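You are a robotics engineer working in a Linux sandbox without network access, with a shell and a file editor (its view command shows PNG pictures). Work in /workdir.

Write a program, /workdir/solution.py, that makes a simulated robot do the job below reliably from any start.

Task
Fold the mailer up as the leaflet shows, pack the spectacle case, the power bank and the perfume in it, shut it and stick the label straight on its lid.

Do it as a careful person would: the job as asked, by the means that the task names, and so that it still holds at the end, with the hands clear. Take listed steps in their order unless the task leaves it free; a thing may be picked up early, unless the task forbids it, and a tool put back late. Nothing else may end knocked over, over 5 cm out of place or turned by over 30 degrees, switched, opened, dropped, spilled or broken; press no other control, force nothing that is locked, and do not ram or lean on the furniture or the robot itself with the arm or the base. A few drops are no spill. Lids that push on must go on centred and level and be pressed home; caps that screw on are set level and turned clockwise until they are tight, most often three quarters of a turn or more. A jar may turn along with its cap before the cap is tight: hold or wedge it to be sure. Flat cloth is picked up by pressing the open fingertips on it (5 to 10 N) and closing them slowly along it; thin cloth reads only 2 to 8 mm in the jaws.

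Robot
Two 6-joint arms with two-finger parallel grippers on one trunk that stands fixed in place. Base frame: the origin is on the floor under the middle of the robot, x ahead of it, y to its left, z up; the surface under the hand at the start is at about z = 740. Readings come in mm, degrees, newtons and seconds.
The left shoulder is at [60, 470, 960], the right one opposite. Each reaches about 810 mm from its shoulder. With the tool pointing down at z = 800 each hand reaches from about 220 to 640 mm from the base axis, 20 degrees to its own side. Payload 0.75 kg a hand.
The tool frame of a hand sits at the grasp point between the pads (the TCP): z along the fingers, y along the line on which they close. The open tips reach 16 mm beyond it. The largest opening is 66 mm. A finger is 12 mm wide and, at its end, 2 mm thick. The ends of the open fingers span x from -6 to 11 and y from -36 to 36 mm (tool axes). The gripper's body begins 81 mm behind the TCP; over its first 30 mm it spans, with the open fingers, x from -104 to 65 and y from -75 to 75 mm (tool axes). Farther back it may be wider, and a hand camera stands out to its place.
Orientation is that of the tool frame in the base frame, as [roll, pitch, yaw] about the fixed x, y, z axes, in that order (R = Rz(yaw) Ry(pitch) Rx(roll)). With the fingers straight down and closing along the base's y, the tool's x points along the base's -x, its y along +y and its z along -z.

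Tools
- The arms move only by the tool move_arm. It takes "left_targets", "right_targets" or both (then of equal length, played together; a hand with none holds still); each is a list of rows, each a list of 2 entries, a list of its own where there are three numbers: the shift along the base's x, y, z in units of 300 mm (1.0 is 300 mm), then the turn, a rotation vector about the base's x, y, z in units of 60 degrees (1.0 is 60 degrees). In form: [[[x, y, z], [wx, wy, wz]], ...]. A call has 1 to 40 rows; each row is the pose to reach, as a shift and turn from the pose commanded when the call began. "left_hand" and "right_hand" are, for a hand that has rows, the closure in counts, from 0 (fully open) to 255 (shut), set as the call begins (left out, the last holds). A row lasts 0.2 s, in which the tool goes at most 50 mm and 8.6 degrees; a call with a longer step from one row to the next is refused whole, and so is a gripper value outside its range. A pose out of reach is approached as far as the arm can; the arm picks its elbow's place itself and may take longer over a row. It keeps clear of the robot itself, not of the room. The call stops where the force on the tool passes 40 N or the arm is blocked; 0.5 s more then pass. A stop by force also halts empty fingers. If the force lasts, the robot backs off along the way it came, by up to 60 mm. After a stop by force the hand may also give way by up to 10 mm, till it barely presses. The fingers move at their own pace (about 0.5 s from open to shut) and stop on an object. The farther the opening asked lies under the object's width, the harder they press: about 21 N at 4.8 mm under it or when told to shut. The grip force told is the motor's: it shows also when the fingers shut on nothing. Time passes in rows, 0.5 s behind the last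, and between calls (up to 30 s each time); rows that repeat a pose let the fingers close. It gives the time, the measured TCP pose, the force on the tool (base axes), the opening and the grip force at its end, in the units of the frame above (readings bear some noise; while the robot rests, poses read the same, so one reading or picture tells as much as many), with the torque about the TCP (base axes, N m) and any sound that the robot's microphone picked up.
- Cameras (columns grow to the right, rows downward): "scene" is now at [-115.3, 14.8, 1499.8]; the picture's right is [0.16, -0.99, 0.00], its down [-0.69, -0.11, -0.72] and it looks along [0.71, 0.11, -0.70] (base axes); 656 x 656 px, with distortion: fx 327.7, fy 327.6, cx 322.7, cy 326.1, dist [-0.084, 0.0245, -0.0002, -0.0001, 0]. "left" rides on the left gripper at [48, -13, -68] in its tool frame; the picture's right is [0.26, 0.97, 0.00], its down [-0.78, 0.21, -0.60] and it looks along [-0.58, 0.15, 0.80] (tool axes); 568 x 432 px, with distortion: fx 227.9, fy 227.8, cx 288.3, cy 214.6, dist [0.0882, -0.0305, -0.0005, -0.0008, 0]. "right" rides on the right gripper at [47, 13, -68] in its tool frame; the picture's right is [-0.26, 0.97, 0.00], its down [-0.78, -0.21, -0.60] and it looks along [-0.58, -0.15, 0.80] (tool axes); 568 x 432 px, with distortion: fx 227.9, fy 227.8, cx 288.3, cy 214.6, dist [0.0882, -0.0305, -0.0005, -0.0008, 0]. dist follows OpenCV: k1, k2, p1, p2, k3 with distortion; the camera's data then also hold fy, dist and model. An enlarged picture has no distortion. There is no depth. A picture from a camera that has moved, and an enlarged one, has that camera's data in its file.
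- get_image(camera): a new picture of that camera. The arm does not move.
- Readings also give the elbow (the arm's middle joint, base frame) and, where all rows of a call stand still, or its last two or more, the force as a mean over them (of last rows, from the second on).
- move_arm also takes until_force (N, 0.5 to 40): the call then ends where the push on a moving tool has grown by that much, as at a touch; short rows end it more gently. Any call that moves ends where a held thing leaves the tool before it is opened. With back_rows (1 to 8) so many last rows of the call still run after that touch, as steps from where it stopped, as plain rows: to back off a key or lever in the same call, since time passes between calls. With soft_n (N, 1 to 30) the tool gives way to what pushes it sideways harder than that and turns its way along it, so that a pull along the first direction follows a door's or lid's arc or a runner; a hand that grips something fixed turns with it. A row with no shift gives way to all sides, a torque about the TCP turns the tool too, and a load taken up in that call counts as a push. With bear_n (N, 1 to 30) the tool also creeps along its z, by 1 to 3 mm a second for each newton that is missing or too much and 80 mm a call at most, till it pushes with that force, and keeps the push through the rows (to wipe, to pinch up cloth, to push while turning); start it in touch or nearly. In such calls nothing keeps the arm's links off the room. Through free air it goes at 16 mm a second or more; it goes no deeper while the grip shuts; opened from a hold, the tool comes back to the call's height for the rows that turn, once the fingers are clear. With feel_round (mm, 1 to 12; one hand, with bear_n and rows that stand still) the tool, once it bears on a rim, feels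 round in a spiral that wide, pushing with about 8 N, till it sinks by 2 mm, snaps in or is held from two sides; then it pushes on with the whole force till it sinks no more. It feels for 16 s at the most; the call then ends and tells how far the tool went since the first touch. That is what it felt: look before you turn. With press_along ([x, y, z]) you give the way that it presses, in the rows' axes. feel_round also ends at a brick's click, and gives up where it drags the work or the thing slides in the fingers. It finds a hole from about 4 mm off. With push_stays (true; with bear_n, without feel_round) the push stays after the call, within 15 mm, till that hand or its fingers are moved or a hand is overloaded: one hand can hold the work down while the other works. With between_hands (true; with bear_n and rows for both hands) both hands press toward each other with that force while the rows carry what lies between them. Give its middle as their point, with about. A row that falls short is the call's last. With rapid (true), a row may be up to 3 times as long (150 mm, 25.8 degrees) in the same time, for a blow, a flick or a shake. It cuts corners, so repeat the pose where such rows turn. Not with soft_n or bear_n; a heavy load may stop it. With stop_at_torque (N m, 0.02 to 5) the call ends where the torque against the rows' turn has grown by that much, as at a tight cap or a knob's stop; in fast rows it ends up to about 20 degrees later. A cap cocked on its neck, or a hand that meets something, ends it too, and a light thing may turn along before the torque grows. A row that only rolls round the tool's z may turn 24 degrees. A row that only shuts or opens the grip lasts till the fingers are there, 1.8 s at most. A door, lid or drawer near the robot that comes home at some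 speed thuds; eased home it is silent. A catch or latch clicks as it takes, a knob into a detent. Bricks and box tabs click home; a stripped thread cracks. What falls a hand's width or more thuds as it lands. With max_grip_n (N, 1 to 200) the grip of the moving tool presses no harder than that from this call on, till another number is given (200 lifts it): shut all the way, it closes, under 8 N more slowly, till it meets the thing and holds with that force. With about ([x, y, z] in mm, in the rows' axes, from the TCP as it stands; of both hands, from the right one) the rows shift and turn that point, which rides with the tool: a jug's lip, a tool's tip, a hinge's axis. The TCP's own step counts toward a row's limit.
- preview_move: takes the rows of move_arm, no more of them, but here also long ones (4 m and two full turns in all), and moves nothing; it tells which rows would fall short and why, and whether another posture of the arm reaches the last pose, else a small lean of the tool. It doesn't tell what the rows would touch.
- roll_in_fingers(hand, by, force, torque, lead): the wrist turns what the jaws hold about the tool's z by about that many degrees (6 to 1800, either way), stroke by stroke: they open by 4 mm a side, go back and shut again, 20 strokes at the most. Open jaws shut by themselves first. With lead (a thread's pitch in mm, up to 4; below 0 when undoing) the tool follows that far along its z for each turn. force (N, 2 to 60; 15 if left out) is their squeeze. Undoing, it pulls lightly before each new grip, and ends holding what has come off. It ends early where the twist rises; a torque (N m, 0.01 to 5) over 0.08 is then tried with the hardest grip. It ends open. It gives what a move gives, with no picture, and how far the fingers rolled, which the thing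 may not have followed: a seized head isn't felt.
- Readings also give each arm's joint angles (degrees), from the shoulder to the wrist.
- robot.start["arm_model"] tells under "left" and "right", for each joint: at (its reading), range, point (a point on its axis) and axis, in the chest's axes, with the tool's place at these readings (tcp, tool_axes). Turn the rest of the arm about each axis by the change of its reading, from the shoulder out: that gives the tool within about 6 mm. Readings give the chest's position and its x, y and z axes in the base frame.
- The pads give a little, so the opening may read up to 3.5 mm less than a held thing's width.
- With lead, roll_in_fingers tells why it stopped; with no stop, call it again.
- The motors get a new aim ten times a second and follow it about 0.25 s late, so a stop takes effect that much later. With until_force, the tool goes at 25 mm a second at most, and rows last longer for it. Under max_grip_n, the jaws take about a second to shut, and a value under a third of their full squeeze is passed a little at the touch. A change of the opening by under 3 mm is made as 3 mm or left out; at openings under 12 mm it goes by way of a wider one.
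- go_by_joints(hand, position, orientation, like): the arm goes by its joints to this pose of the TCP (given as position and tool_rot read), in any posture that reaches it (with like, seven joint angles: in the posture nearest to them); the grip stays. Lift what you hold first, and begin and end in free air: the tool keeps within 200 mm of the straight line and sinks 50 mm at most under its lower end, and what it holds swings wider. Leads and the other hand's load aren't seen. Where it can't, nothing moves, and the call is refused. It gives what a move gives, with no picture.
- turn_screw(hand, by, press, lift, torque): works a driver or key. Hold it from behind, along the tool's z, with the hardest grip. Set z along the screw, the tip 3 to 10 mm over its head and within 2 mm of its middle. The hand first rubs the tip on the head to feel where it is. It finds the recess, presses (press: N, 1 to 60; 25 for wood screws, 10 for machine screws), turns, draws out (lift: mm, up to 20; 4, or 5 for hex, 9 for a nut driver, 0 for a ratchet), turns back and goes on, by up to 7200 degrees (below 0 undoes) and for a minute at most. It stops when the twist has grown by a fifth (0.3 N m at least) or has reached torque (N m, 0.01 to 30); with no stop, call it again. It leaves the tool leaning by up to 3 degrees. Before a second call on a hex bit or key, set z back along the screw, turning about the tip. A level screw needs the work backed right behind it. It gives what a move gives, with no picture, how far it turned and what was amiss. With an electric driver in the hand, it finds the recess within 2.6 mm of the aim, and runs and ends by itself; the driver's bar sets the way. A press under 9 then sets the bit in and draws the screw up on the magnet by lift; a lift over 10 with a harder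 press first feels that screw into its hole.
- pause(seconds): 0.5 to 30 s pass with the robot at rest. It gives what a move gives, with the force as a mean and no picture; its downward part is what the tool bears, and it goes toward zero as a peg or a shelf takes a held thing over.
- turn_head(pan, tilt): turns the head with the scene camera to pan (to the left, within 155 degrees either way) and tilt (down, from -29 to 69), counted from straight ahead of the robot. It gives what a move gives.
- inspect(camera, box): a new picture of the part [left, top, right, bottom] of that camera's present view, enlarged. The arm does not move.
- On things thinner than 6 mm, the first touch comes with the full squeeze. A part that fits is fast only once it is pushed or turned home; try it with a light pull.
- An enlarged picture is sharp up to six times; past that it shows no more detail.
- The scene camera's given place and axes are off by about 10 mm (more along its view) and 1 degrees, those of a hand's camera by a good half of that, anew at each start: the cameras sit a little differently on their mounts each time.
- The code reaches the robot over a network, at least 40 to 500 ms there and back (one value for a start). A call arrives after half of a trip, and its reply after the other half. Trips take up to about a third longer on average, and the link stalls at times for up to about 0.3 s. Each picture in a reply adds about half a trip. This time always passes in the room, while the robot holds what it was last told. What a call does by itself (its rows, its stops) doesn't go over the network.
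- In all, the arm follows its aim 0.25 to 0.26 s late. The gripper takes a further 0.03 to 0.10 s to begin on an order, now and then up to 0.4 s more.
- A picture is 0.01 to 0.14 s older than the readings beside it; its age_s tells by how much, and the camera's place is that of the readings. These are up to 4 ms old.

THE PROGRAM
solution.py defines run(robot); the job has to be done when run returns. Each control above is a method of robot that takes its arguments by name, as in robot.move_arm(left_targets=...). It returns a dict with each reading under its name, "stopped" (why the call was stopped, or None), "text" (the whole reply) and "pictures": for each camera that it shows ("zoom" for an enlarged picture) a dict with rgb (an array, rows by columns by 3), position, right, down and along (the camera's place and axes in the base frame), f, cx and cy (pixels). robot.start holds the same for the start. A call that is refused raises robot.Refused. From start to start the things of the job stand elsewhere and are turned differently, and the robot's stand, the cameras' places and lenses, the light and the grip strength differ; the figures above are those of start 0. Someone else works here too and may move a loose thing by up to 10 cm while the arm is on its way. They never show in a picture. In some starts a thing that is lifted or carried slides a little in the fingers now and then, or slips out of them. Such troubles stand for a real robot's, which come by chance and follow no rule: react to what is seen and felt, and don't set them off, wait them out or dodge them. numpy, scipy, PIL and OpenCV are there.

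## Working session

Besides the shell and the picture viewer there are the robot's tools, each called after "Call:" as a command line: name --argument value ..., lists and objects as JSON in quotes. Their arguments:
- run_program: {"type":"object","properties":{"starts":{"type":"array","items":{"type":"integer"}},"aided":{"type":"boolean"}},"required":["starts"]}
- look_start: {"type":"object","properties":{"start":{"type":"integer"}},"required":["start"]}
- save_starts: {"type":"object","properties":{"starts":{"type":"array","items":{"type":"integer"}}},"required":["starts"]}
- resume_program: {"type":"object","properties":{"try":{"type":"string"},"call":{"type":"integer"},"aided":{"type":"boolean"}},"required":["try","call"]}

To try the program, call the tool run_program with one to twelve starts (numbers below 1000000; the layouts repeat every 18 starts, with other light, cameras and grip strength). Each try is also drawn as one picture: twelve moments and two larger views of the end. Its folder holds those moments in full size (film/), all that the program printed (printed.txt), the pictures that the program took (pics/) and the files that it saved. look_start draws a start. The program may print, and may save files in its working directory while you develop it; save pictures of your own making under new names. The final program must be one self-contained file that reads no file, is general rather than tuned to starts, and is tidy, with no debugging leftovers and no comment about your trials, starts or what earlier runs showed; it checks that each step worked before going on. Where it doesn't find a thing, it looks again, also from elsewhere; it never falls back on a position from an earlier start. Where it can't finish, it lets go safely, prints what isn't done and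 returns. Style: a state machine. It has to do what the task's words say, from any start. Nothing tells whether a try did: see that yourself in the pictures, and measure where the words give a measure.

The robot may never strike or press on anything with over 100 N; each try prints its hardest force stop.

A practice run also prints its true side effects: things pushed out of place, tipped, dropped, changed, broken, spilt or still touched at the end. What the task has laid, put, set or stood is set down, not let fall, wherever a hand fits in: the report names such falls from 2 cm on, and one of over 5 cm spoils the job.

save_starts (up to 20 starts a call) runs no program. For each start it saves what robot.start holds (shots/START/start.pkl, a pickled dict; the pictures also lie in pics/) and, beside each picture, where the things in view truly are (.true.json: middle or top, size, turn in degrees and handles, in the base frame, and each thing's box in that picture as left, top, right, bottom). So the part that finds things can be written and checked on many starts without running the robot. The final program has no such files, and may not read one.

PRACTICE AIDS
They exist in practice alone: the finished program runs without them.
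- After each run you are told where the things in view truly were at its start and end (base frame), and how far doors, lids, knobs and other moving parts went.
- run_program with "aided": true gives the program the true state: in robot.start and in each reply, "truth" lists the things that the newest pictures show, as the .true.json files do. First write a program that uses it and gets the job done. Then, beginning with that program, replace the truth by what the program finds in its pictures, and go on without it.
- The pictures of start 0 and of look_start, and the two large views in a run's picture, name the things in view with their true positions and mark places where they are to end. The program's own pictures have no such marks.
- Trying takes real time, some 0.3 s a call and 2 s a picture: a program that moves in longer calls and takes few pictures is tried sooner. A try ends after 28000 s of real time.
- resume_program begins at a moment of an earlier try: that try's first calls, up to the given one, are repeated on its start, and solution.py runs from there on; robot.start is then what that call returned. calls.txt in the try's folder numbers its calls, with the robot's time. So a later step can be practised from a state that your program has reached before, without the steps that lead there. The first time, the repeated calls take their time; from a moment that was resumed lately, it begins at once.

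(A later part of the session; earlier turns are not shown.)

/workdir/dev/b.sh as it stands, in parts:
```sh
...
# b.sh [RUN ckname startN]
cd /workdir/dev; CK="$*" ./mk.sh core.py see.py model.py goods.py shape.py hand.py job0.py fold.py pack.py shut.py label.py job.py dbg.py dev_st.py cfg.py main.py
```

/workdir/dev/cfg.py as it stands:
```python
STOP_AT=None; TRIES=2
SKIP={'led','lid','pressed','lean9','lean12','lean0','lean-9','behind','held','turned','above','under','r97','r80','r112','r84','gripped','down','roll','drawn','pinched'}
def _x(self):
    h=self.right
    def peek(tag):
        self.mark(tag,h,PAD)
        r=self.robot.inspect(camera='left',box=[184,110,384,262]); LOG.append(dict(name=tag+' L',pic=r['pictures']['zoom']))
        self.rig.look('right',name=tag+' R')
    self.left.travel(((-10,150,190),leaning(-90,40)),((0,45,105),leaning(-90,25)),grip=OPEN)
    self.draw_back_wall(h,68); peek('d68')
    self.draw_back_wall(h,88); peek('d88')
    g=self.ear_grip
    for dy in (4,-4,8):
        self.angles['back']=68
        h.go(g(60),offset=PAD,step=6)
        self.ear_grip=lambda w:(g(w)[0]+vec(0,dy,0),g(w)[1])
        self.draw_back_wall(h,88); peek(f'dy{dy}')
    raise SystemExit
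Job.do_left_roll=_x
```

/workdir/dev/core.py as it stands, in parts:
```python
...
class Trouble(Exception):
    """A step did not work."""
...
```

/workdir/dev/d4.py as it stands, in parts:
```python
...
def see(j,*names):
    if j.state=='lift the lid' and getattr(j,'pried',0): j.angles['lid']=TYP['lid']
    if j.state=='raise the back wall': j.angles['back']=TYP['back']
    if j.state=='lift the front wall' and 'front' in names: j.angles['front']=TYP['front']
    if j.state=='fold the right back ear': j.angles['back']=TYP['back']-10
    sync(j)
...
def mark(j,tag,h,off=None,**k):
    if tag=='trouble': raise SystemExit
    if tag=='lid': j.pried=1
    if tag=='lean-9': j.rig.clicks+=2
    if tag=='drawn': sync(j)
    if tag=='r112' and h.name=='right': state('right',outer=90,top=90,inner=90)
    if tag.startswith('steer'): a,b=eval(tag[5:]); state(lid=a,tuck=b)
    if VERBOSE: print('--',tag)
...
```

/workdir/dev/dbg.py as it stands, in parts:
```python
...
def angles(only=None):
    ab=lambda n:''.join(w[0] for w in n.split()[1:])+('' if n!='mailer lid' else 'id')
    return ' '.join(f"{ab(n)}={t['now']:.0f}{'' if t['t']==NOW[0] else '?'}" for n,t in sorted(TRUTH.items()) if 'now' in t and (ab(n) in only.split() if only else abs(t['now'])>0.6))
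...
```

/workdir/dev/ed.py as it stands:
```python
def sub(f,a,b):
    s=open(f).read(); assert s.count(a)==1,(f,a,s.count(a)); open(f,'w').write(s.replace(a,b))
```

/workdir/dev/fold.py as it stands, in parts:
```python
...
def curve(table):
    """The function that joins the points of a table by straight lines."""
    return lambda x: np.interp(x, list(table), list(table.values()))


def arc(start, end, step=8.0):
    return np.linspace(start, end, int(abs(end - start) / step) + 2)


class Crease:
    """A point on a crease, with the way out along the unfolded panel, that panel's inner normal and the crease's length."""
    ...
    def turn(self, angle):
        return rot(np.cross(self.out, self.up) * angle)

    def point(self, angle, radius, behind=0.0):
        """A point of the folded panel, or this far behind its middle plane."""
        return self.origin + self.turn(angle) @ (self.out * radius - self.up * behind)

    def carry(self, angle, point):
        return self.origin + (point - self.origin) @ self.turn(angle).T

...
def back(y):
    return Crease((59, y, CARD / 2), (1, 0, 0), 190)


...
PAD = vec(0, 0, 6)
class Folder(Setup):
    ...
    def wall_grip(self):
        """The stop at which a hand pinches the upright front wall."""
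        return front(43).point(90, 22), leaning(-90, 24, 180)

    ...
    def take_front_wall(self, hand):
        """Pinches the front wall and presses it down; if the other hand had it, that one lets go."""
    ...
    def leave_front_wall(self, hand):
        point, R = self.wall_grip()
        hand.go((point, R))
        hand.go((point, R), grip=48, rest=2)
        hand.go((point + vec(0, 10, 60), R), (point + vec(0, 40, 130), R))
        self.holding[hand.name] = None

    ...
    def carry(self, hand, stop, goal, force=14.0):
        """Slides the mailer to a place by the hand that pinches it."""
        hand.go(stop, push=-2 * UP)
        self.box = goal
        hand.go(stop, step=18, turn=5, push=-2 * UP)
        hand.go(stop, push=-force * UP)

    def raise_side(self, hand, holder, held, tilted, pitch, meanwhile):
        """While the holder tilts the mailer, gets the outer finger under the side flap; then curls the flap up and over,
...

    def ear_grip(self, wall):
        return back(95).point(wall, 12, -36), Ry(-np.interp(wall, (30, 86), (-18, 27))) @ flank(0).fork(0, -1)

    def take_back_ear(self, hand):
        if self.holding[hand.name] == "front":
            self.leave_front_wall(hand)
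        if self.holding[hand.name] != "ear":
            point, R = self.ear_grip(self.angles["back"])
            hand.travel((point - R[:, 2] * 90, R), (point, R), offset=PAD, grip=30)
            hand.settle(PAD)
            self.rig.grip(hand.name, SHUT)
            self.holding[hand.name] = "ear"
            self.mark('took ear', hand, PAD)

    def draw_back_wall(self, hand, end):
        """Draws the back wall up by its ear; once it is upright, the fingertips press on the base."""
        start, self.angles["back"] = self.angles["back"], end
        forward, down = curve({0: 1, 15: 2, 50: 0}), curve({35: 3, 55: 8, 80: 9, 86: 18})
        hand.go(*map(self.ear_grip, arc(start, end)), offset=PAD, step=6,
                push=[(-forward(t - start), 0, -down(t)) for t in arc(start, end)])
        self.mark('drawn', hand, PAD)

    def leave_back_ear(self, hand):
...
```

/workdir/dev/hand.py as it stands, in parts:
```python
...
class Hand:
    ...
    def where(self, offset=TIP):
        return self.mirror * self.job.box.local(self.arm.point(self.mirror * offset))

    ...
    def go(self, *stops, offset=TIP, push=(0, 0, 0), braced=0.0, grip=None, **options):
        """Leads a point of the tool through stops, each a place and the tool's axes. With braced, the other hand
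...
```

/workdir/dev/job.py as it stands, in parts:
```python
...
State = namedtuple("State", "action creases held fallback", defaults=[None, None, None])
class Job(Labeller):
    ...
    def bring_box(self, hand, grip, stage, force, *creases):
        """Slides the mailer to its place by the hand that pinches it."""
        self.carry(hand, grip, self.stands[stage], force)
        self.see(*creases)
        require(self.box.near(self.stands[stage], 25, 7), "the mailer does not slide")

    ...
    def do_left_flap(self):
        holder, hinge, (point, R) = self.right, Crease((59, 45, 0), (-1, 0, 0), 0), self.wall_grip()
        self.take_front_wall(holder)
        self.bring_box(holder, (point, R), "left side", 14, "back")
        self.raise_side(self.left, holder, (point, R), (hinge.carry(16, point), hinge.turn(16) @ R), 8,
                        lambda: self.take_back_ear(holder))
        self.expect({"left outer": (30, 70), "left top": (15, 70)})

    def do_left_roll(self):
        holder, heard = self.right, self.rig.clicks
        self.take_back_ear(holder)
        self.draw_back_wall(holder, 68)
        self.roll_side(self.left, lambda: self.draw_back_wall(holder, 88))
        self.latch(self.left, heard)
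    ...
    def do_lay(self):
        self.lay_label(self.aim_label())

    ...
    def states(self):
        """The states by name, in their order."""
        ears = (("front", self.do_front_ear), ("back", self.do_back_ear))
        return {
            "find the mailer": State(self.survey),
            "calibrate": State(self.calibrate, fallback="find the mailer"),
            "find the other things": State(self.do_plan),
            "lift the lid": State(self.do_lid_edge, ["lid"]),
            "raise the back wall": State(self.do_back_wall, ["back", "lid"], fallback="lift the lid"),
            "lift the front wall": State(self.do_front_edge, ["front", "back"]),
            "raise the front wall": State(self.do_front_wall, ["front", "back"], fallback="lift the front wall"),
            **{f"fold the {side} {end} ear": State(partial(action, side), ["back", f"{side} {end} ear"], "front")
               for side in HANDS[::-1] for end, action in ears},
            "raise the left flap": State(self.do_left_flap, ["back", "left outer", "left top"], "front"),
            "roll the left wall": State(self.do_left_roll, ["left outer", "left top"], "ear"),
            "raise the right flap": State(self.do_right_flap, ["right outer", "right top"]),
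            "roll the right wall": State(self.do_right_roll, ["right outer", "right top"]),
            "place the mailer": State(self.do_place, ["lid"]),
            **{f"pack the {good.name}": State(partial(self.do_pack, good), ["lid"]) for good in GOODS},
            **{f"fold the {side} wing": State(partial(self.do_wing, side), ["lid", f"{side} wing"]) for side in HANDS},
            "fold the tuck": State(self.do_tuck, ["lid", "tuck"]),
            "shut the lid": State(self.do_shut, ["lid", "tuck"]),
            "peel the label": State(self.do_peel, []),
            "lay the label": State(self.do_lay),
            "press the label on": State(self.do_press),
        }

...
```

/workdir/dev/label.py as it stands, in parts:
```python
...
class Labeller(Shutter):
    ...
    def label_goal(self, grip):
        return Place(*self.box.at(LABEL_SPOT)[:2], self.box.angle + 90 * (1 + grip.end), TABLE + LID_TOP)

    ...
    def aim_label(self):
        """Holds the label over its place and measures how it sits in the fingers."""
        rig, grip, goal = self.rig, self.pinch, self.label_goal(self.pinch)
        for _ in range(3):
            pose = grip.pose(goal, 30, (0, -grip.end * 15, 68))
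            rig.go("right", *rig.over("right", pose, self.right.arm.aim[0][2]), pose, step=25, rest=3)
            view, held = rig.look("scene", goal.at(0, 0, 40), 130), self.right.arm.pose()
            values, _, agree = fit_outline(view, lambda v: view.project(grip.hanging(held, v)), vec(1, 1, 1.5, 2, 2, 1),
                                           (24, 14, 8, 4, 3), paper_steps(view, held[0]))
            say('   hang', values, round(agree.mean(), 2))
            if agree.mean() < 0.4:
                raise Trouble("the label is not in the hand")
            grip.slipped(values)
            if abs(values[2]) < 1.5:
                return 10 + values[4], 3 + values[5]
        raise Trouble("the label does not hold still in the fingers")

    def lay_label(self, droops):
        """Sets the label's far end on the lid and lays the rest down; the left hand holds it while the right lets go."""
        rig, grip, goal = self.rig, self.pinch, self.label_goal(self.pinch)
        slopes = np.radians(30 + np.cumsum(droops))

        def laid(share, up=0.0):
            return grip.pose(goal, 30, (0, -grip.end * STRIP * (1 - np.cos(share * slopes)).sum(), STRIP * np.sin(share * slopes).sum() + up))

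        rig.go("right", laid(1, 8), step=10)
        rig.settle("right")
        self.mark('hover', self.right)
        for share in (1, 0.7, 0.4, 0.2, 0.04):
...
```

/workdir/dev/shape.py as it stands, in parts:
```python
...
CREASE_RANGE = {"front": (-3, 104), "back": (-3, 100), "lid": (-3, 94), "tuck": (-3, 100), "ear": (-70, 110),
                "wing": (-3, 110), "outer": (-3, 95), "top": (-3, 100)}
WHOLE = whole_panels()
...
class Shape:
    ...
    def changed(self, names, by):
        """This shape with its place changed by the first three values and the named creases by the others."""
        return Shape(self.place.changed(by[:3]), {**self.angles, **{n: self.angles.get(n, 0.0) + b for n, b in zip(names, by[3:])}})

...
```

```bash
cd /workdir/dev && cp fold.py old/fold_079.py && cp job.py old/job_079.py && python3 - <<'E'
from ed import sub
sub('fold.py','''    def ear_grip(self, wall):
        return back(95).point(wall, 12, -36), Ry''','''    def ear_grip(self, wall, aside=0.0):
        return back(98 + aside).point(wall, 12, -36), Ry''')
sub('fold.py','''        if self.holding[hand.name] == "front":
            self.leave_front_wall(hand)
        if self.holding[hand.name] != "ear":
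            point''','''        if self.holding[hand.name] != "ear":
            point''')
sub('fold.py','''        """Draws the back wall up by its ear; once it is upright, the fingertips press on the base."""
        start, self.angles["back"] = self.angles["back"], end
        forward, down = curve({0: 1, 15: 2, 50: 0}), curve({35: 3, 55: 8, 80: 9, 86: 18})
        hand.go(*map(self.ear_grip, arc(start, end)), offset=PAD, step=6,
                push=[(-forward(t - start), 0, -down(t)) for t in arc(start, end)])
        self.mark('drawn', hand, PAD)
''','''        """Draws the back wall up by its ear. On the way the front ear has to slip between the fingers; once the wall is
        upright, the fingertips press on the base."""
        start, self.angles["back"] = self.angles["back"], end
        forward, down = curve({0: 1, 15: 2, 50: 0}), curve({35: 3, 55: 8, 80: 9, 86: 18})
        for aside in (0, 5, -5):
            hand.go(*[self.ear_grip(t, aside) for t in arc(start, end)], offset=PAD, step=6,
                    push=[(-forward(t - start), 0, -down(t)) for t in arc(start, end)])
            self.mark('drawn', hand, PAD)
            if hand.where(PAD)[2] < self.ear_grip(end)[0][2] + 5.5:
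                return
            start = min(start, 60)
            hand.go(self.ear_grip(start, aside), offset=PAD, step=6)
        raise Trouble("the back wall does not come up")
''')
sub('job.py','''        holder, hinge, (point, R) = self.right, Crease((59, 45, 0), (-1, 0, 0), 0), self.wall_grip()
        self.take_front_wall(holder)
        self.bring_box(holder, (point, R), "left side", 14, "back")
        self.raise_side(self.left, holder, (point, R), (hinge.carry(16, point), hinge.turn(16) @ R), 8,
                        lambda: self.take_back_ear(holder))
''','''        holder, hinge, (point, R) = self.right, Crease((59, 45, 0), (-1, 0, 0), 0), self.wall_grip()

        def change_hold():
            self.leave_front_wall(holder)
            self.angles.update({"left outer": 90.0, "left top": 80.0})
            self.see("back")
            self.take_back_ear(holder)

        self.take_front_wall(holder)
        self.bring_box(holder, (point, R), "left side", 14, "back")
        self.raise_side(self.left, holder, (point, R), (hinge.carry(16, point), hinge.turn(16) @ R), 8, change_hold)
''')
sub('job.py','''State(self.do_left_roll, ["left outer", "left top"], "ear")''','''State(self.do_left_roll, ["back", "left outer", "left top", "left inner"], "ear")''')
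sub('job.py','''State(self.do_right_roll, ["right outer", "right top"])''','''State(self.do_right_roll, ["right outer", "right top", "right inner"])''')
sub('shape.py','''"top": (-3, 100)}''','''"top": (-3, 100), "inner": (-3, 100)}''')
sub('label.py','''        """Holds the label over its place and measures how it sits in the fingers."""''','''        """Holds the label over its place and measures how it sits in the fingers. Gives its twist and its droops."""''')
sub('label.py','return 10 + values[4], 3 + values[5]','return values[3], (10 + values[4], 3 + values[5])')
sub('label.py','''    def lay_label(self, droops):
        """Sets the label's far end on the lid and lays the rest down; the left hand holds it while the right lets go."""
        rig, grip, goal = self.rig, self.pinch, self.label_goal(self.pinch)
''','''    def lay_label(self, twist, droops):
        """Sets the label's far end on the lid and lays the rest down; the left hand holds it while the right lets go.
        The hand makes up for the turn that a twisted label takes as it comes to lie flat."""
        rig, grip = self.rig, self.pinch
        goal = self.label_goal(grip).changed((0, 0, grip.end * np.clip(twist, -10, 10) / 3))
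''')
sub('job.py','self.lay_label(self.aim_label())','self.lay_label(*self.aim_label())')
E
grep -n "def changed" -A4 see.py; cp cfg0.py cfg.py; ./b.sh; python3 d4.py | tail -40
```

```text
160:    def changed(self, by):
161-        """This place shifted along x and y, turned and, with a fourth value, raised."""
162-        return Place(self.origin[0] + by[0], self.origin[1] + by[1], self.angle + by[2], self.origin[2] + sum(by[3:]))
163-
164-    def near(self, other, distance, turn, period=360):
carry:1383 l n=8 [-8. 94. 25.] [ 52.  24. 120. -39.  33. 100.] l.lid/block=-8 l.tuck/block=-5 l.inner/finger=-6 l.wing/block=-2 r.lid/block=-10 r.tuck/block=-8
carry:1384 l n=3 [-8. 94. 25.] [ 52.  24. 120. -39.  33. 100.] l.lid/block=0 l.wing/block=1
raise_side:1392 l n=4 [-8. 98. 25.] [ 49.  21. 128. -52.  19. 111.] l.lid/block=1 l.inner/finger=-6 l.wing/block=-1
raise_side:1393 r n=30 [ -10. -212.   23.] [ 33.  46.  82.  44.  50. -11.] feeder=-0
raise_side:1397 l n=3 [-8. 94. 25.] [ 52.  24. 120. -39.  33. 100.] l.lid/block=0 l.wing/block=-0
raise_side:1402 r n=24 [-16. -30.  84.] [55. 46. 71. 30. 31. 12.] other=19 r.tuck/block=-5
raise_side:1402 l n=24 [-8. 94. 25.] [ 52.  24. 120. -39.  33. 100.] other=17 l.lid/block=0 l.wing/block=1
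raise_side:1405 r n=10 [ -13. -137.  169.] [43. 32. 76. 34. 53.  8.] r.tuck/block=-1
## roll the right wall
carry:1381 l n=4 [-8. 94. 25.] [ 52.  24. 120. -39.  33. 100.] l.lid/block=0 l.wing/block=1
roll_side:1449 r n=6 [  -3. -198.   73.] [ 31.  30. 105.  67.  32. -47.] feeder=2
roll_side:1458 r n=2 [-10. -79.  40.] [55. 41. 85. -6. 29. 40.] r.lid/block=1 r.tuck/block=3 r.wing/block=1
roll_side:1458 r n=2 [-10. -84.  29.] [ 58.  44.  79. -18.  39.  53.] r.lid/block=2 r.wing/block=1
latch:1488 r n=4 [ -8. -95.  25.] [ 60.  50.  69. -27.  55.  61.] other=15 r.lid/block=0 r.wing/block=1
latch:1491 r n=3 [ -8. -95.  25.] [ 58.  46.  77. -22.  42.  56.] r.lid/block=0 r.wing/block=1
## place the mailer
## pack the power bank
## pack the perfume
## pack the spectacle case
## fold the left wing
fold_wing:1716 l n=4 [ 61.  61. 118.] [  27.   37.  102.   94.   56. -134.] l.wing/rail=-1
## fold the right wing
fold_wing:1716 r n=4 [ 61. -61. 118.] [  31.   39.   97.   95.   52. -131.] r.wing/rail=-1
## fold the tuck
## shut the lid
   miss [0. 0. 0.] [0. 0. 0.]
steer_tuck:1769 r n=11 [ -5. -95.  66.] [ 41.  30. 104.  53.  33.  89.] r.lid/cam=1 r.wing/cam=1
   miss [ 0. -0. -0.] [ 0.  0. -0.]
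   miss [-0. -0. -0.] [ 0. -0. -0.]
   miss [ 0. -0. -0.] [ 0. -0. -0.]
   miss [0. 0. 0.] [ 0.  0. -0.]
   miss [ 0.  0. -0.] [ 0.  0. -0.]
   miss [ 0.  0. -0.] [ 0.  0. -0.]
   miss [ 0. -0.  0.] [ 0.  0. -0.]
   miss [ 0. -0.  0.] [ 0.  0. -0.]
   miss [ 0.  0. -0.] [ 0.  0. -0.]
   miss [ 0.  0. -0.] [ 0.  0. -0.]
   miss [ 0. -0.  0.] [ 0.  0. -0.]
## peel the label
rows 1755 calls 267
```

Call:
run_program --starts '[0,3,7,8,10,11,16,17]' --aided true

```text
start 0: the program ran to its end; ended at 970 s after 637 calls; force stops 0; side effects: none; picture: runs/081_start0/film.png
truly, at the start (base frame, mm): mailer middle [344.0, 144.0, 741.0], turned -85.0 degrees; spectacle case middle [397.0, 483.0, 753.0], turned -3.0 degrees; mailer inside top [348.0, 144.0, 743.0], turned -85.0 degrees; power bank middle [583.0, 444.0, 750.0], turned -13.0 degrees; perfume middle [444.0, 587.0, 753.0], turned 47.0 degrees; label middle [390.0, -274.0, 815.0], turned -107.0 degrees; mailer right front ear middle [266.0, 16.0, 741.0], turned to -0.0 degrees (shut 90.0, open 0.0); mailer right outer wall middle [355.0, 14.0, 741.0], turned to -0.0 degrees (shut 90.0, open 0.0); mailer right wall top middle [358.0, -20.0, 741.0], turned to 0.0 degrees (shut 90.0, open 0.0); mailer right inner wall middle [361.0, -54.0, 741.0], turned to 0.0 degrees (shut 90.0, open 0.0); mailer front wall middle [254.0, 136.0, 741.0], turned to -0.0 degrees (shut 90.0, open 0.0); mailer right back ear middle [443.0, 31.0, 741.0], turned to 0.0 degrees (shut 90.0, open 0.0); mailer back wall middle [435.0, 152.0, 741.0], turned to -0.0 degrees (shut 90.0, open 0.0); mailer left inner wall middle [328.0, 342.0, 741.0], turned to 0.0 degrees (shut 90.0, open 0.0); mailer left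 front ear middle [245.0, 257.0, 741.0], turned to -0.0 degrees (shut 90.0, open 0.0); mailer left wall top middle [331.0, 308.0, 741.0], turned to 0.0 degrees (shut 90.0, open 0.0)
truly, at the end (base frame, mm): mailer middle [389.0, 15.0, 741.0], turned -90.0 degrees; label middle [387.0, -2.0, 804.0], turned -90.0 degrees; label feeder middle [438.0, -289.0, 777.0], turned -107.0 degrees; mailer left wall top middle [389.0, 110.0, 805.0], turned to 81.9 degrees (shut 90.0, open 0.0); mailer left outer wall middle [389.0, 113.0, 773.0], turned to 89.6 degrees (shut 90.0, open 0.0); mailer left inner wall middle [389.0, 106.0, 774.0], turned to 97.4 degrees (shut 90.0, open 0.0); mailer left lid wing middle [390.0, 101.0, 779.0], turned to 91.4 degrees (shut 90.0, open 0.0); mailer right wall top middle [388.0, -81.0, 805.0], turned to 82.1 degrees (shut 90.0, open 0.0)
truly, parts that move: mailer right front ear turns from 90 (shut) to 0 (open) degrees: -0 at the start, -78.9 to 159.5 on the way, 89.5 at the end; mailer right outer wall turns from 90 (shut) to 0 (open) degrees: -0 at the start, -2.9 to 90.5 on the way, 89.6 at the end; mailer right wall top turns from 90 (shut) to 0 (open) degrees: 0 at the start, 0 to 99.8 on the way, 82.1 at the end; mailer right inner wall turns from 90 (shut) to 0 (open) degrees: 0 at the start, 0 to 104.4 on the way, 97.2 at the end; mailer front wall turns from 90 (shut) to 0 (open) degrees: -0 at the start, -0 to 161.6 on the way, 89.4 at the end; mailer right back ear turns from 90 (shut) to 0 (open) degrees: 0 at the start, 0 to 161.2 on the way, 89.5 at the end; mailer back wall turns from 90 (shut) to 0 (open) degrees: -0 at the start, -0 to 98.3 on the way, 90.8 at the end; mailer left inner wall turns from 90 (shut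) to 0 (open) degrees: 0 at the start, 0 to 109.4 on the way, 97.4 at the end
The mailer is folded, packed, shut and labelled.

start 3: the program ran to its end; ended at 739 s after 515 calls; force stops 0; side effects: none; picture: runs/081_start3/film.png
truly, at the start (base frame, mm): mailer middle [309.0, -7.0, 741.0], turned -96.0 degrees; spectacle case middle [217.0, 361.0, 753.0], turned -99.0 degrees; mailer inside top [313.0, -7.0, 743.0], turned -96.0 degrees; power bank middle [442.0, 404.0, 750.0], turned -12.0 degrees; perfume middle [319.0, 371.0, 753.0], turned -9.0 degrees; label middle [383.0, -374.0, 815.0], turned -81.0 degrees; mailer back wall middle [400.0, -16.0, 741.0], turned to -0.0 degrees (shut 90.0, open 0.0); mailer right back ear middle [386.0, -136.0, 741.0], turned to 0.0 degrees (shut 90.0, open 0.0); mailer right outer wall middle [296.0, -136.0, 741.0], turned to -0.0 degrees (shut 90.0, open 0.0); mailer right wall top middle [293.0, -171.0, 741.0], turned to 0.0 degrees (shut 90.0, open 0.0); mailer front wall middle [220.0, 2.0, 741.0], turned to 0.0 degrees (shut 90.0, open 0.0); mailer lid middle [488.0, -25.0, 741.0], turned to -0.0 degrees (shut 90.0, open 0.0); mailer leaflet middle [723.0, 235.0, 873.0], turned -88.0 degrees; mailer right front ear middle [209.0, -118.0, 741.0], turned to -0.0 degrees (shut 90.0, open 0.0); mailer right lid wing middle [478.0, -135.0, 741.0], turned to 0.0 degrees (shut 90.0, open 0.0); mailer right inner wall middle [290.0, -205.0, 741.0], turned to 0.0 degrees (shut 90.0, open 0.0)
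truly, at the end (base frame, mm): mailer middle [383.0, 19.0, 741.0], turned -90.0 degrees; spectacle case middle [217.0, 361.0, 753.0], turned -99.0 degrees; mailer inside top [387.0, 19.0, 743.0], turned -90.0 degrees; power bank middle [384.0, 51.0, 753.0], turned -180.0 degrees; perfume middle [388.0, -15.0, 756.0], turned -179.0 degrees; label middle [383.0, -374.0, 815.0], turned -81.0 degrees; label feeder middle [433.0, -366.0, 777.0], turned -81.0 degrees; mailer left lid wing middle [435.0, 130.0, 862.0], turned to 8.9 degrees (shut 90.0, open 0.0); mailer left wall top middle [383.0, 115.0, 805.0], turned to 80.1 degrees (shut 90.0, open 0.0); mailer left outer wall middle [383.0, 118.0, 773.0], turned to 89.6 degrees (shut 90.0, open 0.0); mailer right lid wing middle [439.0, -91.0, 862.0], turned to 0.1 degrees (shut 90.0, open 0.0); mailer left inner wall middle [383.0, 111.0, 775.0], turned to 99.2 degrees (shut 90.0, open 0.0); mailer left back ear middle [417.0, 115.0, 772.0], turned to 89.5 degrees (shut 90.0, open 0.0); mailer right wall top middle [383.0, -76.0, 805.0], turned to 79.7 degrees (shut 90.0, open 0.0); mailer right outer wall middle [383.0, -79.0, 773.0], turned to 89.6 degrees (shut 90.0, open 0.0); mailer right inner wall middle [383.0, -72.0, 775.0], turned to 99.5 degrees (shut 90.0, open 0.0)
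truly, parts that move: mailer back wall turns from 90 (shut) to 0 (open) degrees: -0 at the start, -0 to 99.3 on the way, 89.1 at the end; mailer right back ear turns from 90 (shut) to 0 (open) degrees: 0 at the start, -1.4 to 155.7 on the way, 89.5 at the end; mailer right outer wall turns from 90 (shut) to 0 (open) degrees: -0 at the start, -2.5 to 90.4 on the way, 89.6 at the end; mailer right wall top turns from 90 (shut) to 0 (open) degrees: 0 at the start, 0 to 99.2 on the way, 79.7 at the end; mailer front wall turns from 90 (shut) to 0 (open) degrees: 0 at the start, 0 to 161.9 on the way, 90 at the end; mailer lid turns from 90 (shut) to 0 (open) degrees: -0 at the start, -0 to 24.2 on the way, 5.7 at the end; mailer right front ear turns from 90 (shut) to 0 (open) degrees: -0 at the start, -78.9 to 157.4 on the way, 89.5 at the end; mailer right lid wing turns from 90 (shut) to 0 (open) degrees: 0 at the start, 0 to 0.1 on the way, 0.1 at the end
Stopped, as a finger came down on the spectacle case. Not done: pack the spectacle case, fold the left wing, fold the right wing, fold the tuck, shut the lid, peel the label, lay the label, press the label on.

start 7: the program ran to its end; ended at 1131 s after 706 calls; force stops 1, the hardest at 44 N; side effects: none; picture: runs/081_start7/film.png
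truly, at the start (base frame, mm): mailer middle [281.0, 89.0, 741.0], turned -102.0 degrees; spectacle case middle [409.0, 370.0, 753.0], turned 28.0 degrees; mailer inside top [285.0, 88.0, 743.0], turned -102.0 degrees; power bank middle [546.0, 279.0, 750.0], turned -176.0 degrees; perfume middle [550.0, 370.0, 753.0], turned -109.0 degrees; label middle [240.0, -293.0, 815.0], turned -127.0 degrees; mailer left inner wall middle [323.0, 283.0, 741.0], turned to 0.0 degrees (shut 90.0, open 0.0); mailer left wall top middle [315.0, 250.0, 741.0], turned to 0.0 degrees (shut 90.0, open 0.0); mailer right outer wall middle [253.0, -38.0, 741.0], turned to -0.0 degrees (shut 90.0, open 0.0); mailer right back ear middle [343.0, -49.0, 741.0], turned to 0.0 degrees (shut 90.0, open 0.0); mailer right wall top middle [246.0, -73.0, 741.0], turned to 0.0 degrees (shut 90.0, open 0.0); mailer left outer wall middle [308.0, 216.0, 741.0], turned to -0.0 degrees (shut 90.0, open 0.0); mailer right inner wall middle [239.0, -106.0, 741.0], turned to 0.0 degrees (shut 90.0, open 0.0); mailer left front ear middle [219.0, 226.0, 741.0], turned to -0.0 degrees (shut 90.0, open 0.0); mailer back wall middle [369.0, 70.0, 741.0], turned to -0.0 degrees (shut 90.0, open 0.0); mailer left back ear middle [393.0, 188.0, 741.0], turned to 0.0 degrees (shut 90.0, open 0.0)
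truly, at the end (base frame, mm): mailer middle [395.0, 9.0, 741.0], turned -92.0 degrees; label middle [396.0, -6.0, 804.0], turned 91.0 degrees; label feeder middle [280.0, -323.0, 777.0], turned -127.0 degrees; mailer left wall top middle [397.0, 104.0, 805.0], turned to 81.1 degrees (shut 90.0, open 0.0); facecloth middle [303.0, 784.0, 761.0], its own corners [[317.0, 780.0, 742.0], [295.0, 687.0, 743.0], [257.0, 658.0, 744.0], [269.0, 916.0, 743.0]], 29% lying open; mailer left outer wall middle [397.0, 108.0, 773.0], turned to 89.6 degrees (shut 90.0, open 0.0); mailer right wall top middle [392.0, -86.0, 805.0], turned to 80.9 degrees (shut 90.0, open 0.0); mailer left inner wall middle [397.0, 100.0, 775.0], turned to 98.2 degrees (shut 90.0, open 0.0)
truly, parts that move: mailer left inner wall turns from 90 (shut) to 0 (open) degrees: 0 at the start, 0 to 108.4 on the way, 98.2 at the end; mailer left wall top turns from 90 (shut) to 0 (open) degrees: 0 at the start, 0 to 98.7 on the way, 81.1 at the end; mailer right outer wall turns from 90 (shut) to 0 (open) degrees: -0 at the start, -4.2 to 90.4 on the way, 89.6 at the end; mailer right back ear turns from 90 (shut) to 0 (open) degrees: 0 at the start, -0.4 to 157.2 on the way, 89.5 at the end; mailer right wall top turns from 90 (shut) to 0 (open) degrees: 0 at the start, -0.5 to 99.7 on the way, 80.9 at the end; mailer left outer wall turns from 90 (shut) to 0 (open) degrees: -0 at the start, -0 to 90.6 on the way, 89.6 at the end; mailer right inner wall turns from 90 (shut) to 0 (open) degrees: 0 at the start, 0 to 110 on the way, 98.4 at the end; mailer left front ear turns from 90 (shut) to 0 (open) degrees: -0 at the start, -78.9 to 158.5 on the way, 89.5 at the end
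The mailer is folded, packed, shut and labelled.

start 8: the program ran to its end; ended at 1240 s after 669 calls; force stops 0; side effects: none; picture: runs/081_start8/film.png
truly, at the start (base frame, mm): mailer middle [331.0, 29.0, 741.0], turned -85.0 degrees; spectacle case middle [365.0, 404.0, 753.0], turned -94.0 degrees; mailer inside top [335.0, 29.0, 743.0], turned -85.0 degrees; power bank middle [522.0, 293.0, 750.0], turned -154.0 degrees; perfume middle [411.0, 292.0, 753.0], turned -17.0 degrees; label middle [397.0, -391.0, 815.0], turned -86.0 degrees; mailer left inner wall middle [315.0, 227.0, 741.0], turned to 0.0 degrees (shut 90.0, open 0.0); mailer right front ear middle [251.0, -99.0, 741.0], turned to -0.0 degrees (shut 90.0, open 0.0); mailer right outer wall middle [341.0, -101.0, 741.0], turned to -0.0 degrees (shut 90.0, open 0.0); mailer left wall top middle [318.0, 193.0, 741.0], turned to 0.0 degrees (shut 90.0, open 0.0); mailer front wall middle [241.0, 21.0, 741.0], turned to 0.0 degrees (shut 90.0, open 0.0); mailer left back ear middle [410.0, 156.0, 741.0], turned to 0.0 degrees (shut 90.0, open 0.0); mailer right wall top middle [343.0, -136.0, 741.0], turned to 0.0 degrees (shut 90.0, open 0.0); mailer left lid wing middle [501.0, 153.0, 741.0], turned to 0.0 degrees (shut 90.0, open 0.0); mailer right inner wall middle [346.0, -170.0, 741.0], turned to 0.0 degrees (shut 90.0, open 0.0); mailer left outer wall middle [320.0, 158.0, 741.0], turned to -0.0 degrees (shut 90.0, open 0.0)
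truly, at the end (base frame, mm): mailer middle [379.0, 14.0, 741.0], turned -92.0 degrees; label middle [378.0, 0.0, 804.0], turned -92.0 degrees; label feeder middle [447.0, -388.0, 777.0], turned -86.0 degrees; facecloth middle [353.0, 734.0, 761.0], its own corners [[367.0, 730.0, 742.0], [345.0, 637.0, 743.0], [307.0, 608.0, 744.0], [319.0, 866.0, 743.0]], 29% lying open; mailer left wall top middle [383.0, 110.0, 805.0], turned to 80.5 degrees (shut 90.0, open 0.0); mailer left outer wall middle [383.0, 113.0, 773.0], turned to 89.6 degrees (shut 90.0, open 0.0); mailer left inner wall middle [383.0, 106.0, 775.0], turned to 98.8 degrees (shut 90.0, open 0.0); mailer left lid wing middle [383.0, 99.0, 779.0], turned to 95.3 degrees (shut 90.0, open 0.0)
truly, parts that move: mailer left inner wall turns from 90 (shut) to 0 (open) degrees: 0 at the start, 0 to 110.3 on the way, 98.8 at the end; mailer right front ear turns from 90 (shut) to 0 (open) degrees: -0 at the start, -78.4 to 163 on the way, 89.5 at the end; mailer right outer wall turns from 90 (shut) to 0 (open) degrees: -0 at the start, -4.9 to 90.4 on the way, 89.6 at the end; mailer left wall top turns from 90 (shut) to 0 (open) degrees: 0 at the start, 0 to 99.2 on the way, 80.5 at the end; mailer front wall turns from 90 (shut) to 0 (open) degrees: 0 at the start, 0 to 161.4 on the way, 89.4 at the end; mailer left back ear turns from 90 (shut) to 0 (open) degrees: 0 at the start, -0.1 to 166.7 on the way, 89.5 at the end; mailer right wall top turns from 90 (shut) to 0 (open) degrees: 0 at the start, -0.6 to 98.1 on the way, 81.3 at the end; mailer left lid wing turns from 90 (shut) to 0 (open) degrees: 0 at the start, 0 to 172 on the way, 95.3 at the end
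The mailer is folded, packed, shut and labelled.

start 10: the program ran to its end; ended at 959 s after 634 calls; force stops 0; side effects: none; picture: runs/081_start10/film.png
truly, at the start (base frame, mm): mailer middle [291.0, 51.0, 741.0], turned -63.0 degrees; spectacle case middle [265.0, 437.0, 753.0], turned -57.0 degrees; mailer inside top [295.0, 52.0, 743.0], turned -63.0 degrees; power bank middle [524.0, 357.0, 750.0], turned 55.0 degrees; perfume middle [383.0, 372.0, 753.0], turned -74.0 degrees; label middle [314.0, -356.0, 815.0], turned -76.0 degrees; mailer front wall middle [210.0, 10.0, 741.0], turned to 0.0 degrees (shut 90.0, open 0.0); mailer right front ear middle [265.0, -98.0, 741.0], turned to -0.0 degrees (shut 90.0, open 0.0); mailer right outer wall middle [349.0, -66.0, 741.0], turned to -0.0 degrees (shut 90.0, open 0.0); mailer right wall top middle [365.0, -97.0, 741.0], turned to 0.0 degrees (shut 90.0, open 0.0); mailer back wall middle [372.0, 91.0, 741.0], turned to -0.0 degrees (shut 90.0, open 0.0); mailer right back ear middle [425.0, -18.0, 741.0], turned to 0.0 degrees (shut 90.0, open 0.0); mailer right inner wall middle [380.0, -128.0, 741.0], turned to 0.0 degrees (shut 90.0, open 0.0); mailer left outer wall middle [233.0, 167.0, 741.0], turned to -0.0 degrees (shut 90.0, open 0.0); mailer left back ear middle [317.0, 199.0, 741.0], turned to 0.0 degrees (shut 90.0, open 0.0); mailer left wall top middle [218.0, 198.0, 741.0], turned to 0.0 degrees (shut 90.0, open 0.0)
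truly, at the end (base frame, mm): mailer middle [367.0, 11.0, 741.0], turned -91.0 degrees; label middle [368.0, -5.0, 804.0], turned -90.0 degrees; label feeder middle [363.0, -344.0, 777.0], turned -76.0 degrees; facecloth middle [303.0, 734.0, 761.0], its own corners [[317.0, 730.0, 742.0], [295.0, 637.0, 743.0], [257.0, 608.0, 744.0], [269.0, 866.0, 743.0]], 29% lying open; mailer left wall top middle [369.0, 106.0, 805.0], turned to 82.8 degrees (shut 90.0, open 0.0); mailer left outer wall middle [369.0, 110.0, 773.0], turned to 89.6 degrees (shut 90.0, open 0.0); mailer left inner wall middle [369.0, 102.0, 774.0], turned to 96.5 degrees (shut 90.0, open 0.0); mailer left lid wing middle [369.0, 97.0, 779.0], turned to 91.3 degrees (shut 90.0, open 0.0); mailer right wall top middle [365.0, -84.0, 805.0], turned to 80.8 degrees (shut 90.0, open 0.0); basket middle [505.0, 685.0, 756.0], turned -90.0 degrees
truly, parts that move: mailer front wall turns from 90 (shut) to 0 (open) degrees: 0 at the start, 0 to 161.7 on the way, 89.4 at the end; mailer right front ear turns from 90 (shut) to 0 (open) degrees: -0 at the start, -78.9 to 164 on the way, 89.5 at the end; mailer right outer wall turns from 90 (shut) to 0 (open) degrees: -0 at the start, -4 to 90.4 on the way, 89.6 at the end; mailer right wall top turns from 90 (shut) to 0 (open) degrees: 0 at the start, -0.1 to 99.4 on the way, 80.8 at the end; mailer back wall turns from 90 (shut) to 0 (open) degrees: -0 at the start, -0 to 96.8 on the way, 90.8 at the end; mailer right back ear turns from 90 (shut) to 0 (open) degrees: 0 at the start, 0 to 166.7 on the way, 89.5 at the end; mailer right inner wall turns from 90 (shut) to 0 (open) degrees: 0 at the start, 0 to 112 on the way, 98.5 at the end; mailer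 left outer wall turns from 90 (shut) to 0 (open) degrees: -0 at the start, -0.1 to 90.5 on the way, 89.6 at the end
The mailer is folded, packed, shut and labelled.

start 11: the program ran to its end; ended at 1126 s after 732 calls; force stops 0; side effects: none; picture: runs/081_start11/film.png
truly, at the start (base frame, mm): mailer middle [349.0, 44.0, 741.0], turned -104.0 degrees; spectacle case middle [306.0, 334.0, 753.0], turned -75.0 degrees; mailer inside top [353.0, 43.0, 743.0], turned -104.0 degrees; power bank middle [323.0, 476.0, 750.0], turned -71.0 degrees; perfume middle [502.0, 343.0, 753.0], turned 135.0 degrees; label middle [390.0, -415.0, 815.0], turned -93.0 degrees; mailer left inner wall middle [398.0, 237.0, 741.0], turned to 0.0 degrees (shut 90.0, open 0.0); mailer right front ear middle [232.0, -51.0, 741.0], turned to -0.0 degrees (shut 90.0, open 0.0); mailer left wall top middle [390.0, 204.0, 741.0], turned to 0.0 degrees (shut 90.0, open 0.0); mailer right outer wall middle [317.0, -82.0, 741.0], turned to -0.0 degrees (shut 90.0, open 0.0); mailer left front ear middle [293.0, 183.0, 741.0], turned to -0.0 degrees (shut 90.0, open 0.0); mailer right wall top middle [308.0, -116.0, 741.0], turned to 0.0 degrees (shut 90.0, open 0.0); mailer front wall middle [261.0, 66.0, 741.0], turned to 0.0 degrees (shut 90.0, open 0.0); mailer left outer wall middle [381.0, 170.0, 741.0], turned to -0.0 degrees (shut 90.0, open 0.0); mailer right inner wall middle [300.0, -149.0, 741.0], turned to 0.0 degrees (shut 90.0, open 0.0); mailer right back ear middle [405.0, -96.0, 741.0], turned to 0.0 degrees (shut 90.0, open 0.0)
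truly, at the end (base frame, mm): mailer middle [387.0, 15.0, 741.0], turned -90.0 degrees; label middle [385.0, -1.0, 804.0], turned -91.0 degrees; label feeder middle [440.0, -417.0, 777.0], turned -93.0 degrees; facecloth middle [353.0, 684.0, 761.0], its own corners [[367.0, 680.0, 742.0], [345.0, 587.0, 743.0], [307.0, 558.0, 744.0], [319.0, 815.0, 743.0]], 29% lying open; mailer left wall top middle [387.0, 111.0, 805.0], turned to 80.3 degrees (shut 90.0, open 0.0); mailer left outer wall middle [388.0, 114.0, 773.0], turned to 89.6 degrees (shut 90.0, open 0.0); mailer left inner wall middle [387.0, 107.0, 775.0], turned to 98.9 degrees (shut 90.0, open 0.0); mailer left lid wing middle [388.0, 101.0, 779.0], turned to 93.2 degrees (shut 90.0, open 0.0); basket middle [555.0, 635.0, 756.0], turned -90.0 degrees; mailer right wall top middle [386.0, -80.0, 805.0], turned to 80.0 degrees (shut 90.0, open 0.0)
truly, parts that move: mailer left inner wall turns from 90 (shut) to 0 (open) degrees: 0 at the start, 0 to 109.6 on the way, 98.9 at the end; mailer right front ear turns from 90 (shut) to 0 (open) degrees: -0 at the start, -78.9 to 161.3 on the way, 89.5 at the end; mailer left wall top turns from 90 (shut) to 0 (open) degrees: 0 at the start, 0 to 99 on the way, 80.3 at the end; mailer right outer wall turns from 90 (shut) to 0 (open) degrees: -0 at the start, -1.1 to 90.4 on the way, 89.6 at the end; mailer left front ear turns from 90 (shut) to 0 (open) degrees: -0 at the start, -78.9 to 159.1 on the way, 89.5 at the end; mailer right wall top turns from 90 (shut) to 0 (open) degrees: 0 at the start, 0 to 98.8 on the way, 80 at the end; mailer front wall turns from 90 (shut) to 0 (open) degrees: 0 at the start, 0 to 162 on the way, 89.4 at the end; mailer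 left outer wall turns from 90 (shut) to 0 (open) degrees: -0 at the start, -0 to 90.5 on the way, 89.6 at the end
The mailer is folded, packed, shut and labelled.

start 16: the program ran to its end; ended at 834 s after 473 calls; force stops 1, the hardest at 44 N; side effects: none; picture: runs/081_start16/film.png
truly, at the start (base frame, mm): mailer middle [349.0, 13.0, 741.0], turned -66.0 degrees; spectacle case middle [306.0, 339.0, 753.0], turned 79.0 degrees; mailer inside top [353.0, 15.0, 743.0], turned -66.0 degrees; power bank middle [329.0, 466.0, 750.0], turned -4.0 degrees; perfume middle [436.0, 431.0, 753.0], turned 30.0 degrees; label middle [488.0, -305.0, 815.0], turned -113.0 degrees; mailer right outer wall middle [402.0, -106.0, 741.0], turned to -0.0 degrees (shut 90.0, open 0.0); mailer front wall middle [267.0, -23.0, 741.0], turned to 0.0 degrees (shut 90.0, open 0.0); mailer right front ear middle [316.0, -134.0, 741.0], turned to -0.0 degrees (shut 90.0, open 0.0); mailer right wall top middle [416.0, -138.0, 741.0], turned to 0.0 degrees (shut 90.0, open 0.0); mailer back wall middle [432.0, 50.0, 741.0], turned to -0.0 degrees (shut 90.0, open 0.0); mailer right back ear middle [480.0, -62.0, 741.0], turned to 0.0 degrees (shut 90.0, open 0.0); mailer right inner wall middle [429.0, -169.0, 741.0], turned to 0.0 degrees (shut 90.0, open 0.0); mailer left outer wall middle [297.0, 132.0, 741.0], turned to -0.0 degrees (shut 90.0, open 0.0); mailer left front ear middle [219.0, 88.0, 741.0], turned to -0.0 degrees (shut 90.0, open 0.0); mailer left back ear middle [382.0, 160.0, 741.0], turned to 0.0 degrees (shut 90.0, open 0.0)
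truly, at the end (base frame, mm): mailer middle [399.0, 121.0, 741.0], turned -84.0 degrees; spectacle case middle [306.0, 339.0, 753.0], turned 79.0 degrees; mailer inside top [403.0, 121.0, 743.0], turned -84.0 degrees; power bank middle [329.0, 466.0, 750.0], turned -4.0 degrees; perfume middle [436.0, 431.0, 753.0], turned 30.0 degrees; label middle [488.0, -305.0, 815.0], turned -113.0 degrees; mailer left lid wing middle [440.0, 236.0, 862.0], turned to 6.7 degrees (shut 90.0, open 0.0); mailer left wall top middle [388.0, 215.0, 805.0], turned to 83.4 degrees (shut 90.0, open 0.0); mailer left outer wall middle [388.0, 219.0, 773.0], turned to 89.6 degrees (shut 90.0, open 0.0); mailer left inner wall middle [388.0, 212.0, 774.0], turned to 95.9 degrees (shut 90.0, open 0.0); mailer left front ear middle [355.0, 212.0, 772.0], turned to 89.5 degrees (shut 90.0, open 0.0); mailer left back ear middle [422.0, 219.0, 773.0], turned to 89.5 degrees (shut 90.0, open 0.0); mailer tuck flap middle [449.0, 127.0, 947.0], turned to -0.2 degrees (shut 90.0, open 0.0); mailer lid middle [455.0, 127.0, 862.0], turned to 6.6 degrees (shut 90.0, open 0.0); label feeder middle [534.0, -324.0, 777.0], turned -113.0 degrees; mailer front wall middle [340.0, 114.0, 773.0], turned to 89.3 degrees (shut 90.0, open 0.0)
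truly, parts that move: mailer right outer wall turns from 90 (shut) to 0 (open) degrees: -0 at the start, -6.7 to 91 on the way, 50.4 at the end; mailer front wall turns from 90 (shut) to 0 (open) degrees: 0 at the start, 0 to 161.8 on the way, 89.3 at the end; mailer right front ear turns from 90 (shut) to 0 (open) degrees: -0 at the start, -78.9 to 159.9 on the way, 87.7 at the end; mailer right wall top turns from 90 (shut) to 0 (open) degrees: 0 at the start, -14 to 14.3 on the way, 1.4 at the end; mailer back wall turns from 90 (shut) to 0 (open) degrees: -0 at the start, -0 to 96.8 on the way, 87.9 at the end; mailer right back ear turns from 90 (shut) to 0 (open) degrees: 0 at the start, -1.8 to 159.6 on the way, 86.2 at the end; mailer right inner wall turns from 90 (shut) to 0 (open) degrees: 0 at the start, -17.9 to 22 on the way, 9.7 at the end; mailer left outer wall turns from 90 (shut) to 0 (open) degrees: -0 at the start, -0.8 to 90.5 on the way, 89.6 at the end
Stopped, as stopped in row 2 (right hand): the force on the tool passed its limit at 44 N (the readings are from after the stop); the commanded pose is now the measured one. Not done: roll the right wall, place the mailer, pack the power bank, pack the perfume, pack the spectacle case, fold the left wing, fold the right wing, fold the tuck, shut the lid, peel the label, lay the label, press the label on.

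start 17: the program ran to its end; ended at 1111 s after 678 calls; force stops 0; side effects: none; picture: runs/081_start17/film.png
truly, at the start (base frame, mm): mailer middle [318.0, -25.0, 741.0], turned -108.0 degrees; spectacle case middle [269.0, 387.0, 753.0], turned 93.0 degrees; mailer inside top [322.0, -26.0, 743.0], turned -108.0 degrees; power bank middle [475.0, 303.0, 750.0], turned -125.0 degrees; perfume middle [416.0, 458.0, 753.0], turned -27.0 degrees; label middle [471.0, -312.0, 815.0], turned -54.0 degrees; mailer front wall middle [233.0, 3.0, 741.0], turned to 0.0 degrees (shut 90.0, open 0.0); mailer left front ear middle [272.0, 118.0, 741.0], turned to -0.0 degrees (shut 90.0, open 0.0); mailer left outer wall middle [359.0, 98.0, 741.0], turned to -0.0 degrees (shut 90.0, open 0.0); mailer back wall middle [404.0, -54.0, 741.0], turned to -0.0 degrees (shut 90.0, open 0.0); mailer right front ear middle [196.0, -112.0, 741.0], turned to -0.0 degrees (shut 90.0, open 0.0); mailer right outer wall middle [278.0, -149.0, 741.0], turned to -0.0 degrees (shut 90.0, open 0.0); mailer left wall top middle [370.0, 131.0, 741.0], turned to 0.0 degrees (shut 90.0, open 0.0); mailer left back ear middle [441.0, 62.0, 741.0], turned to 0.0 degrees (shut 90.0, open 0.0); mailer right wall top middle [267.0, -182.0, 741.0], turned to 0.0 degrees (shut 90.0, open 0.0); mailer right back ear middle [365.0, -168.0, 741.0], turned to 0.0 degrees (shut 90.0, open 0.0)
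truly, at the end (base frame, mm): mailer middle [390.0, 17.0, 741.0], turned -93.0 degrees; label middle [388.0, 1.0, 804.0], turned -93.0 degrees; label feeder middle [513.0, -283.0, 777.0], turned -53.0 degrees; facecloth middle [353.0, 734.0, 761.0], its own corners [[367.0, 730.0, 742.0], [345.0, 637.0, 743.0], [307.0, 608.0, 744.0], [319.0, 865.0, 743.0]], 29% lying open; mailer left wall top middle [396.0, 112.0, 805.0], turned to 78.9 degrees (shut 90.0, open 0.0); mailer left outer wall middle [396.0, 115.0, 773.0], turned to 89.7 degrees (shut 90.0, open 0.0); mailer left inner wall middle [396.0, 108.0, 775.0], turned to 100.3 degrees (shut 90.0, open 0.0); mailer left lid wing middle [396.0, 102.0, 779.0], turned to 92.5 degrees (shut 90.0, open 0.0)
truly, parts that move: mailer front wall turns from 90 (shut) to 0 (open) degrees: 0 at the start, 0 to 161.8 on the way, 89.4 at the end; mailer left front ear turns from 90 (shut) to 0 (open) degrees: -0 at the start, -78.9 to 160.8 on the way, 89.5 at the end; mailer left outer wall turns from 90 (shut) to 0 (open) degrees: -0 at the start, -0 to 91.3 on the way, 89.7 at the end; mailer back wall turns from 90 (shut) to 0 (open) degrees: -0 at the start, -0 to 101 on the way, 90.8 at the end; mailer right front ear turns from 90 (shut) to 0 (open) degrees: -0 at the start, -78.9 to 157.1 on the way, 89.5 at the end; mailer right outer wall turns from 90 (shut) to 0 (open) degrees: -0 at the start, -4.7 to 90.4 on the way, 89.6 at the end; mailer left wall top turns from 90 (shut) to 0 (open) degrees: 0 at the start, 0 to 99.7 on the way, 78.9 at the end; mailer left back ear turns from 90 (shut) to 0 (open) degrees: 0 at the start, 0 to 170.3 on the way, 89.5 at the end
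The mailer is folded, packed, shut and labelled.
```

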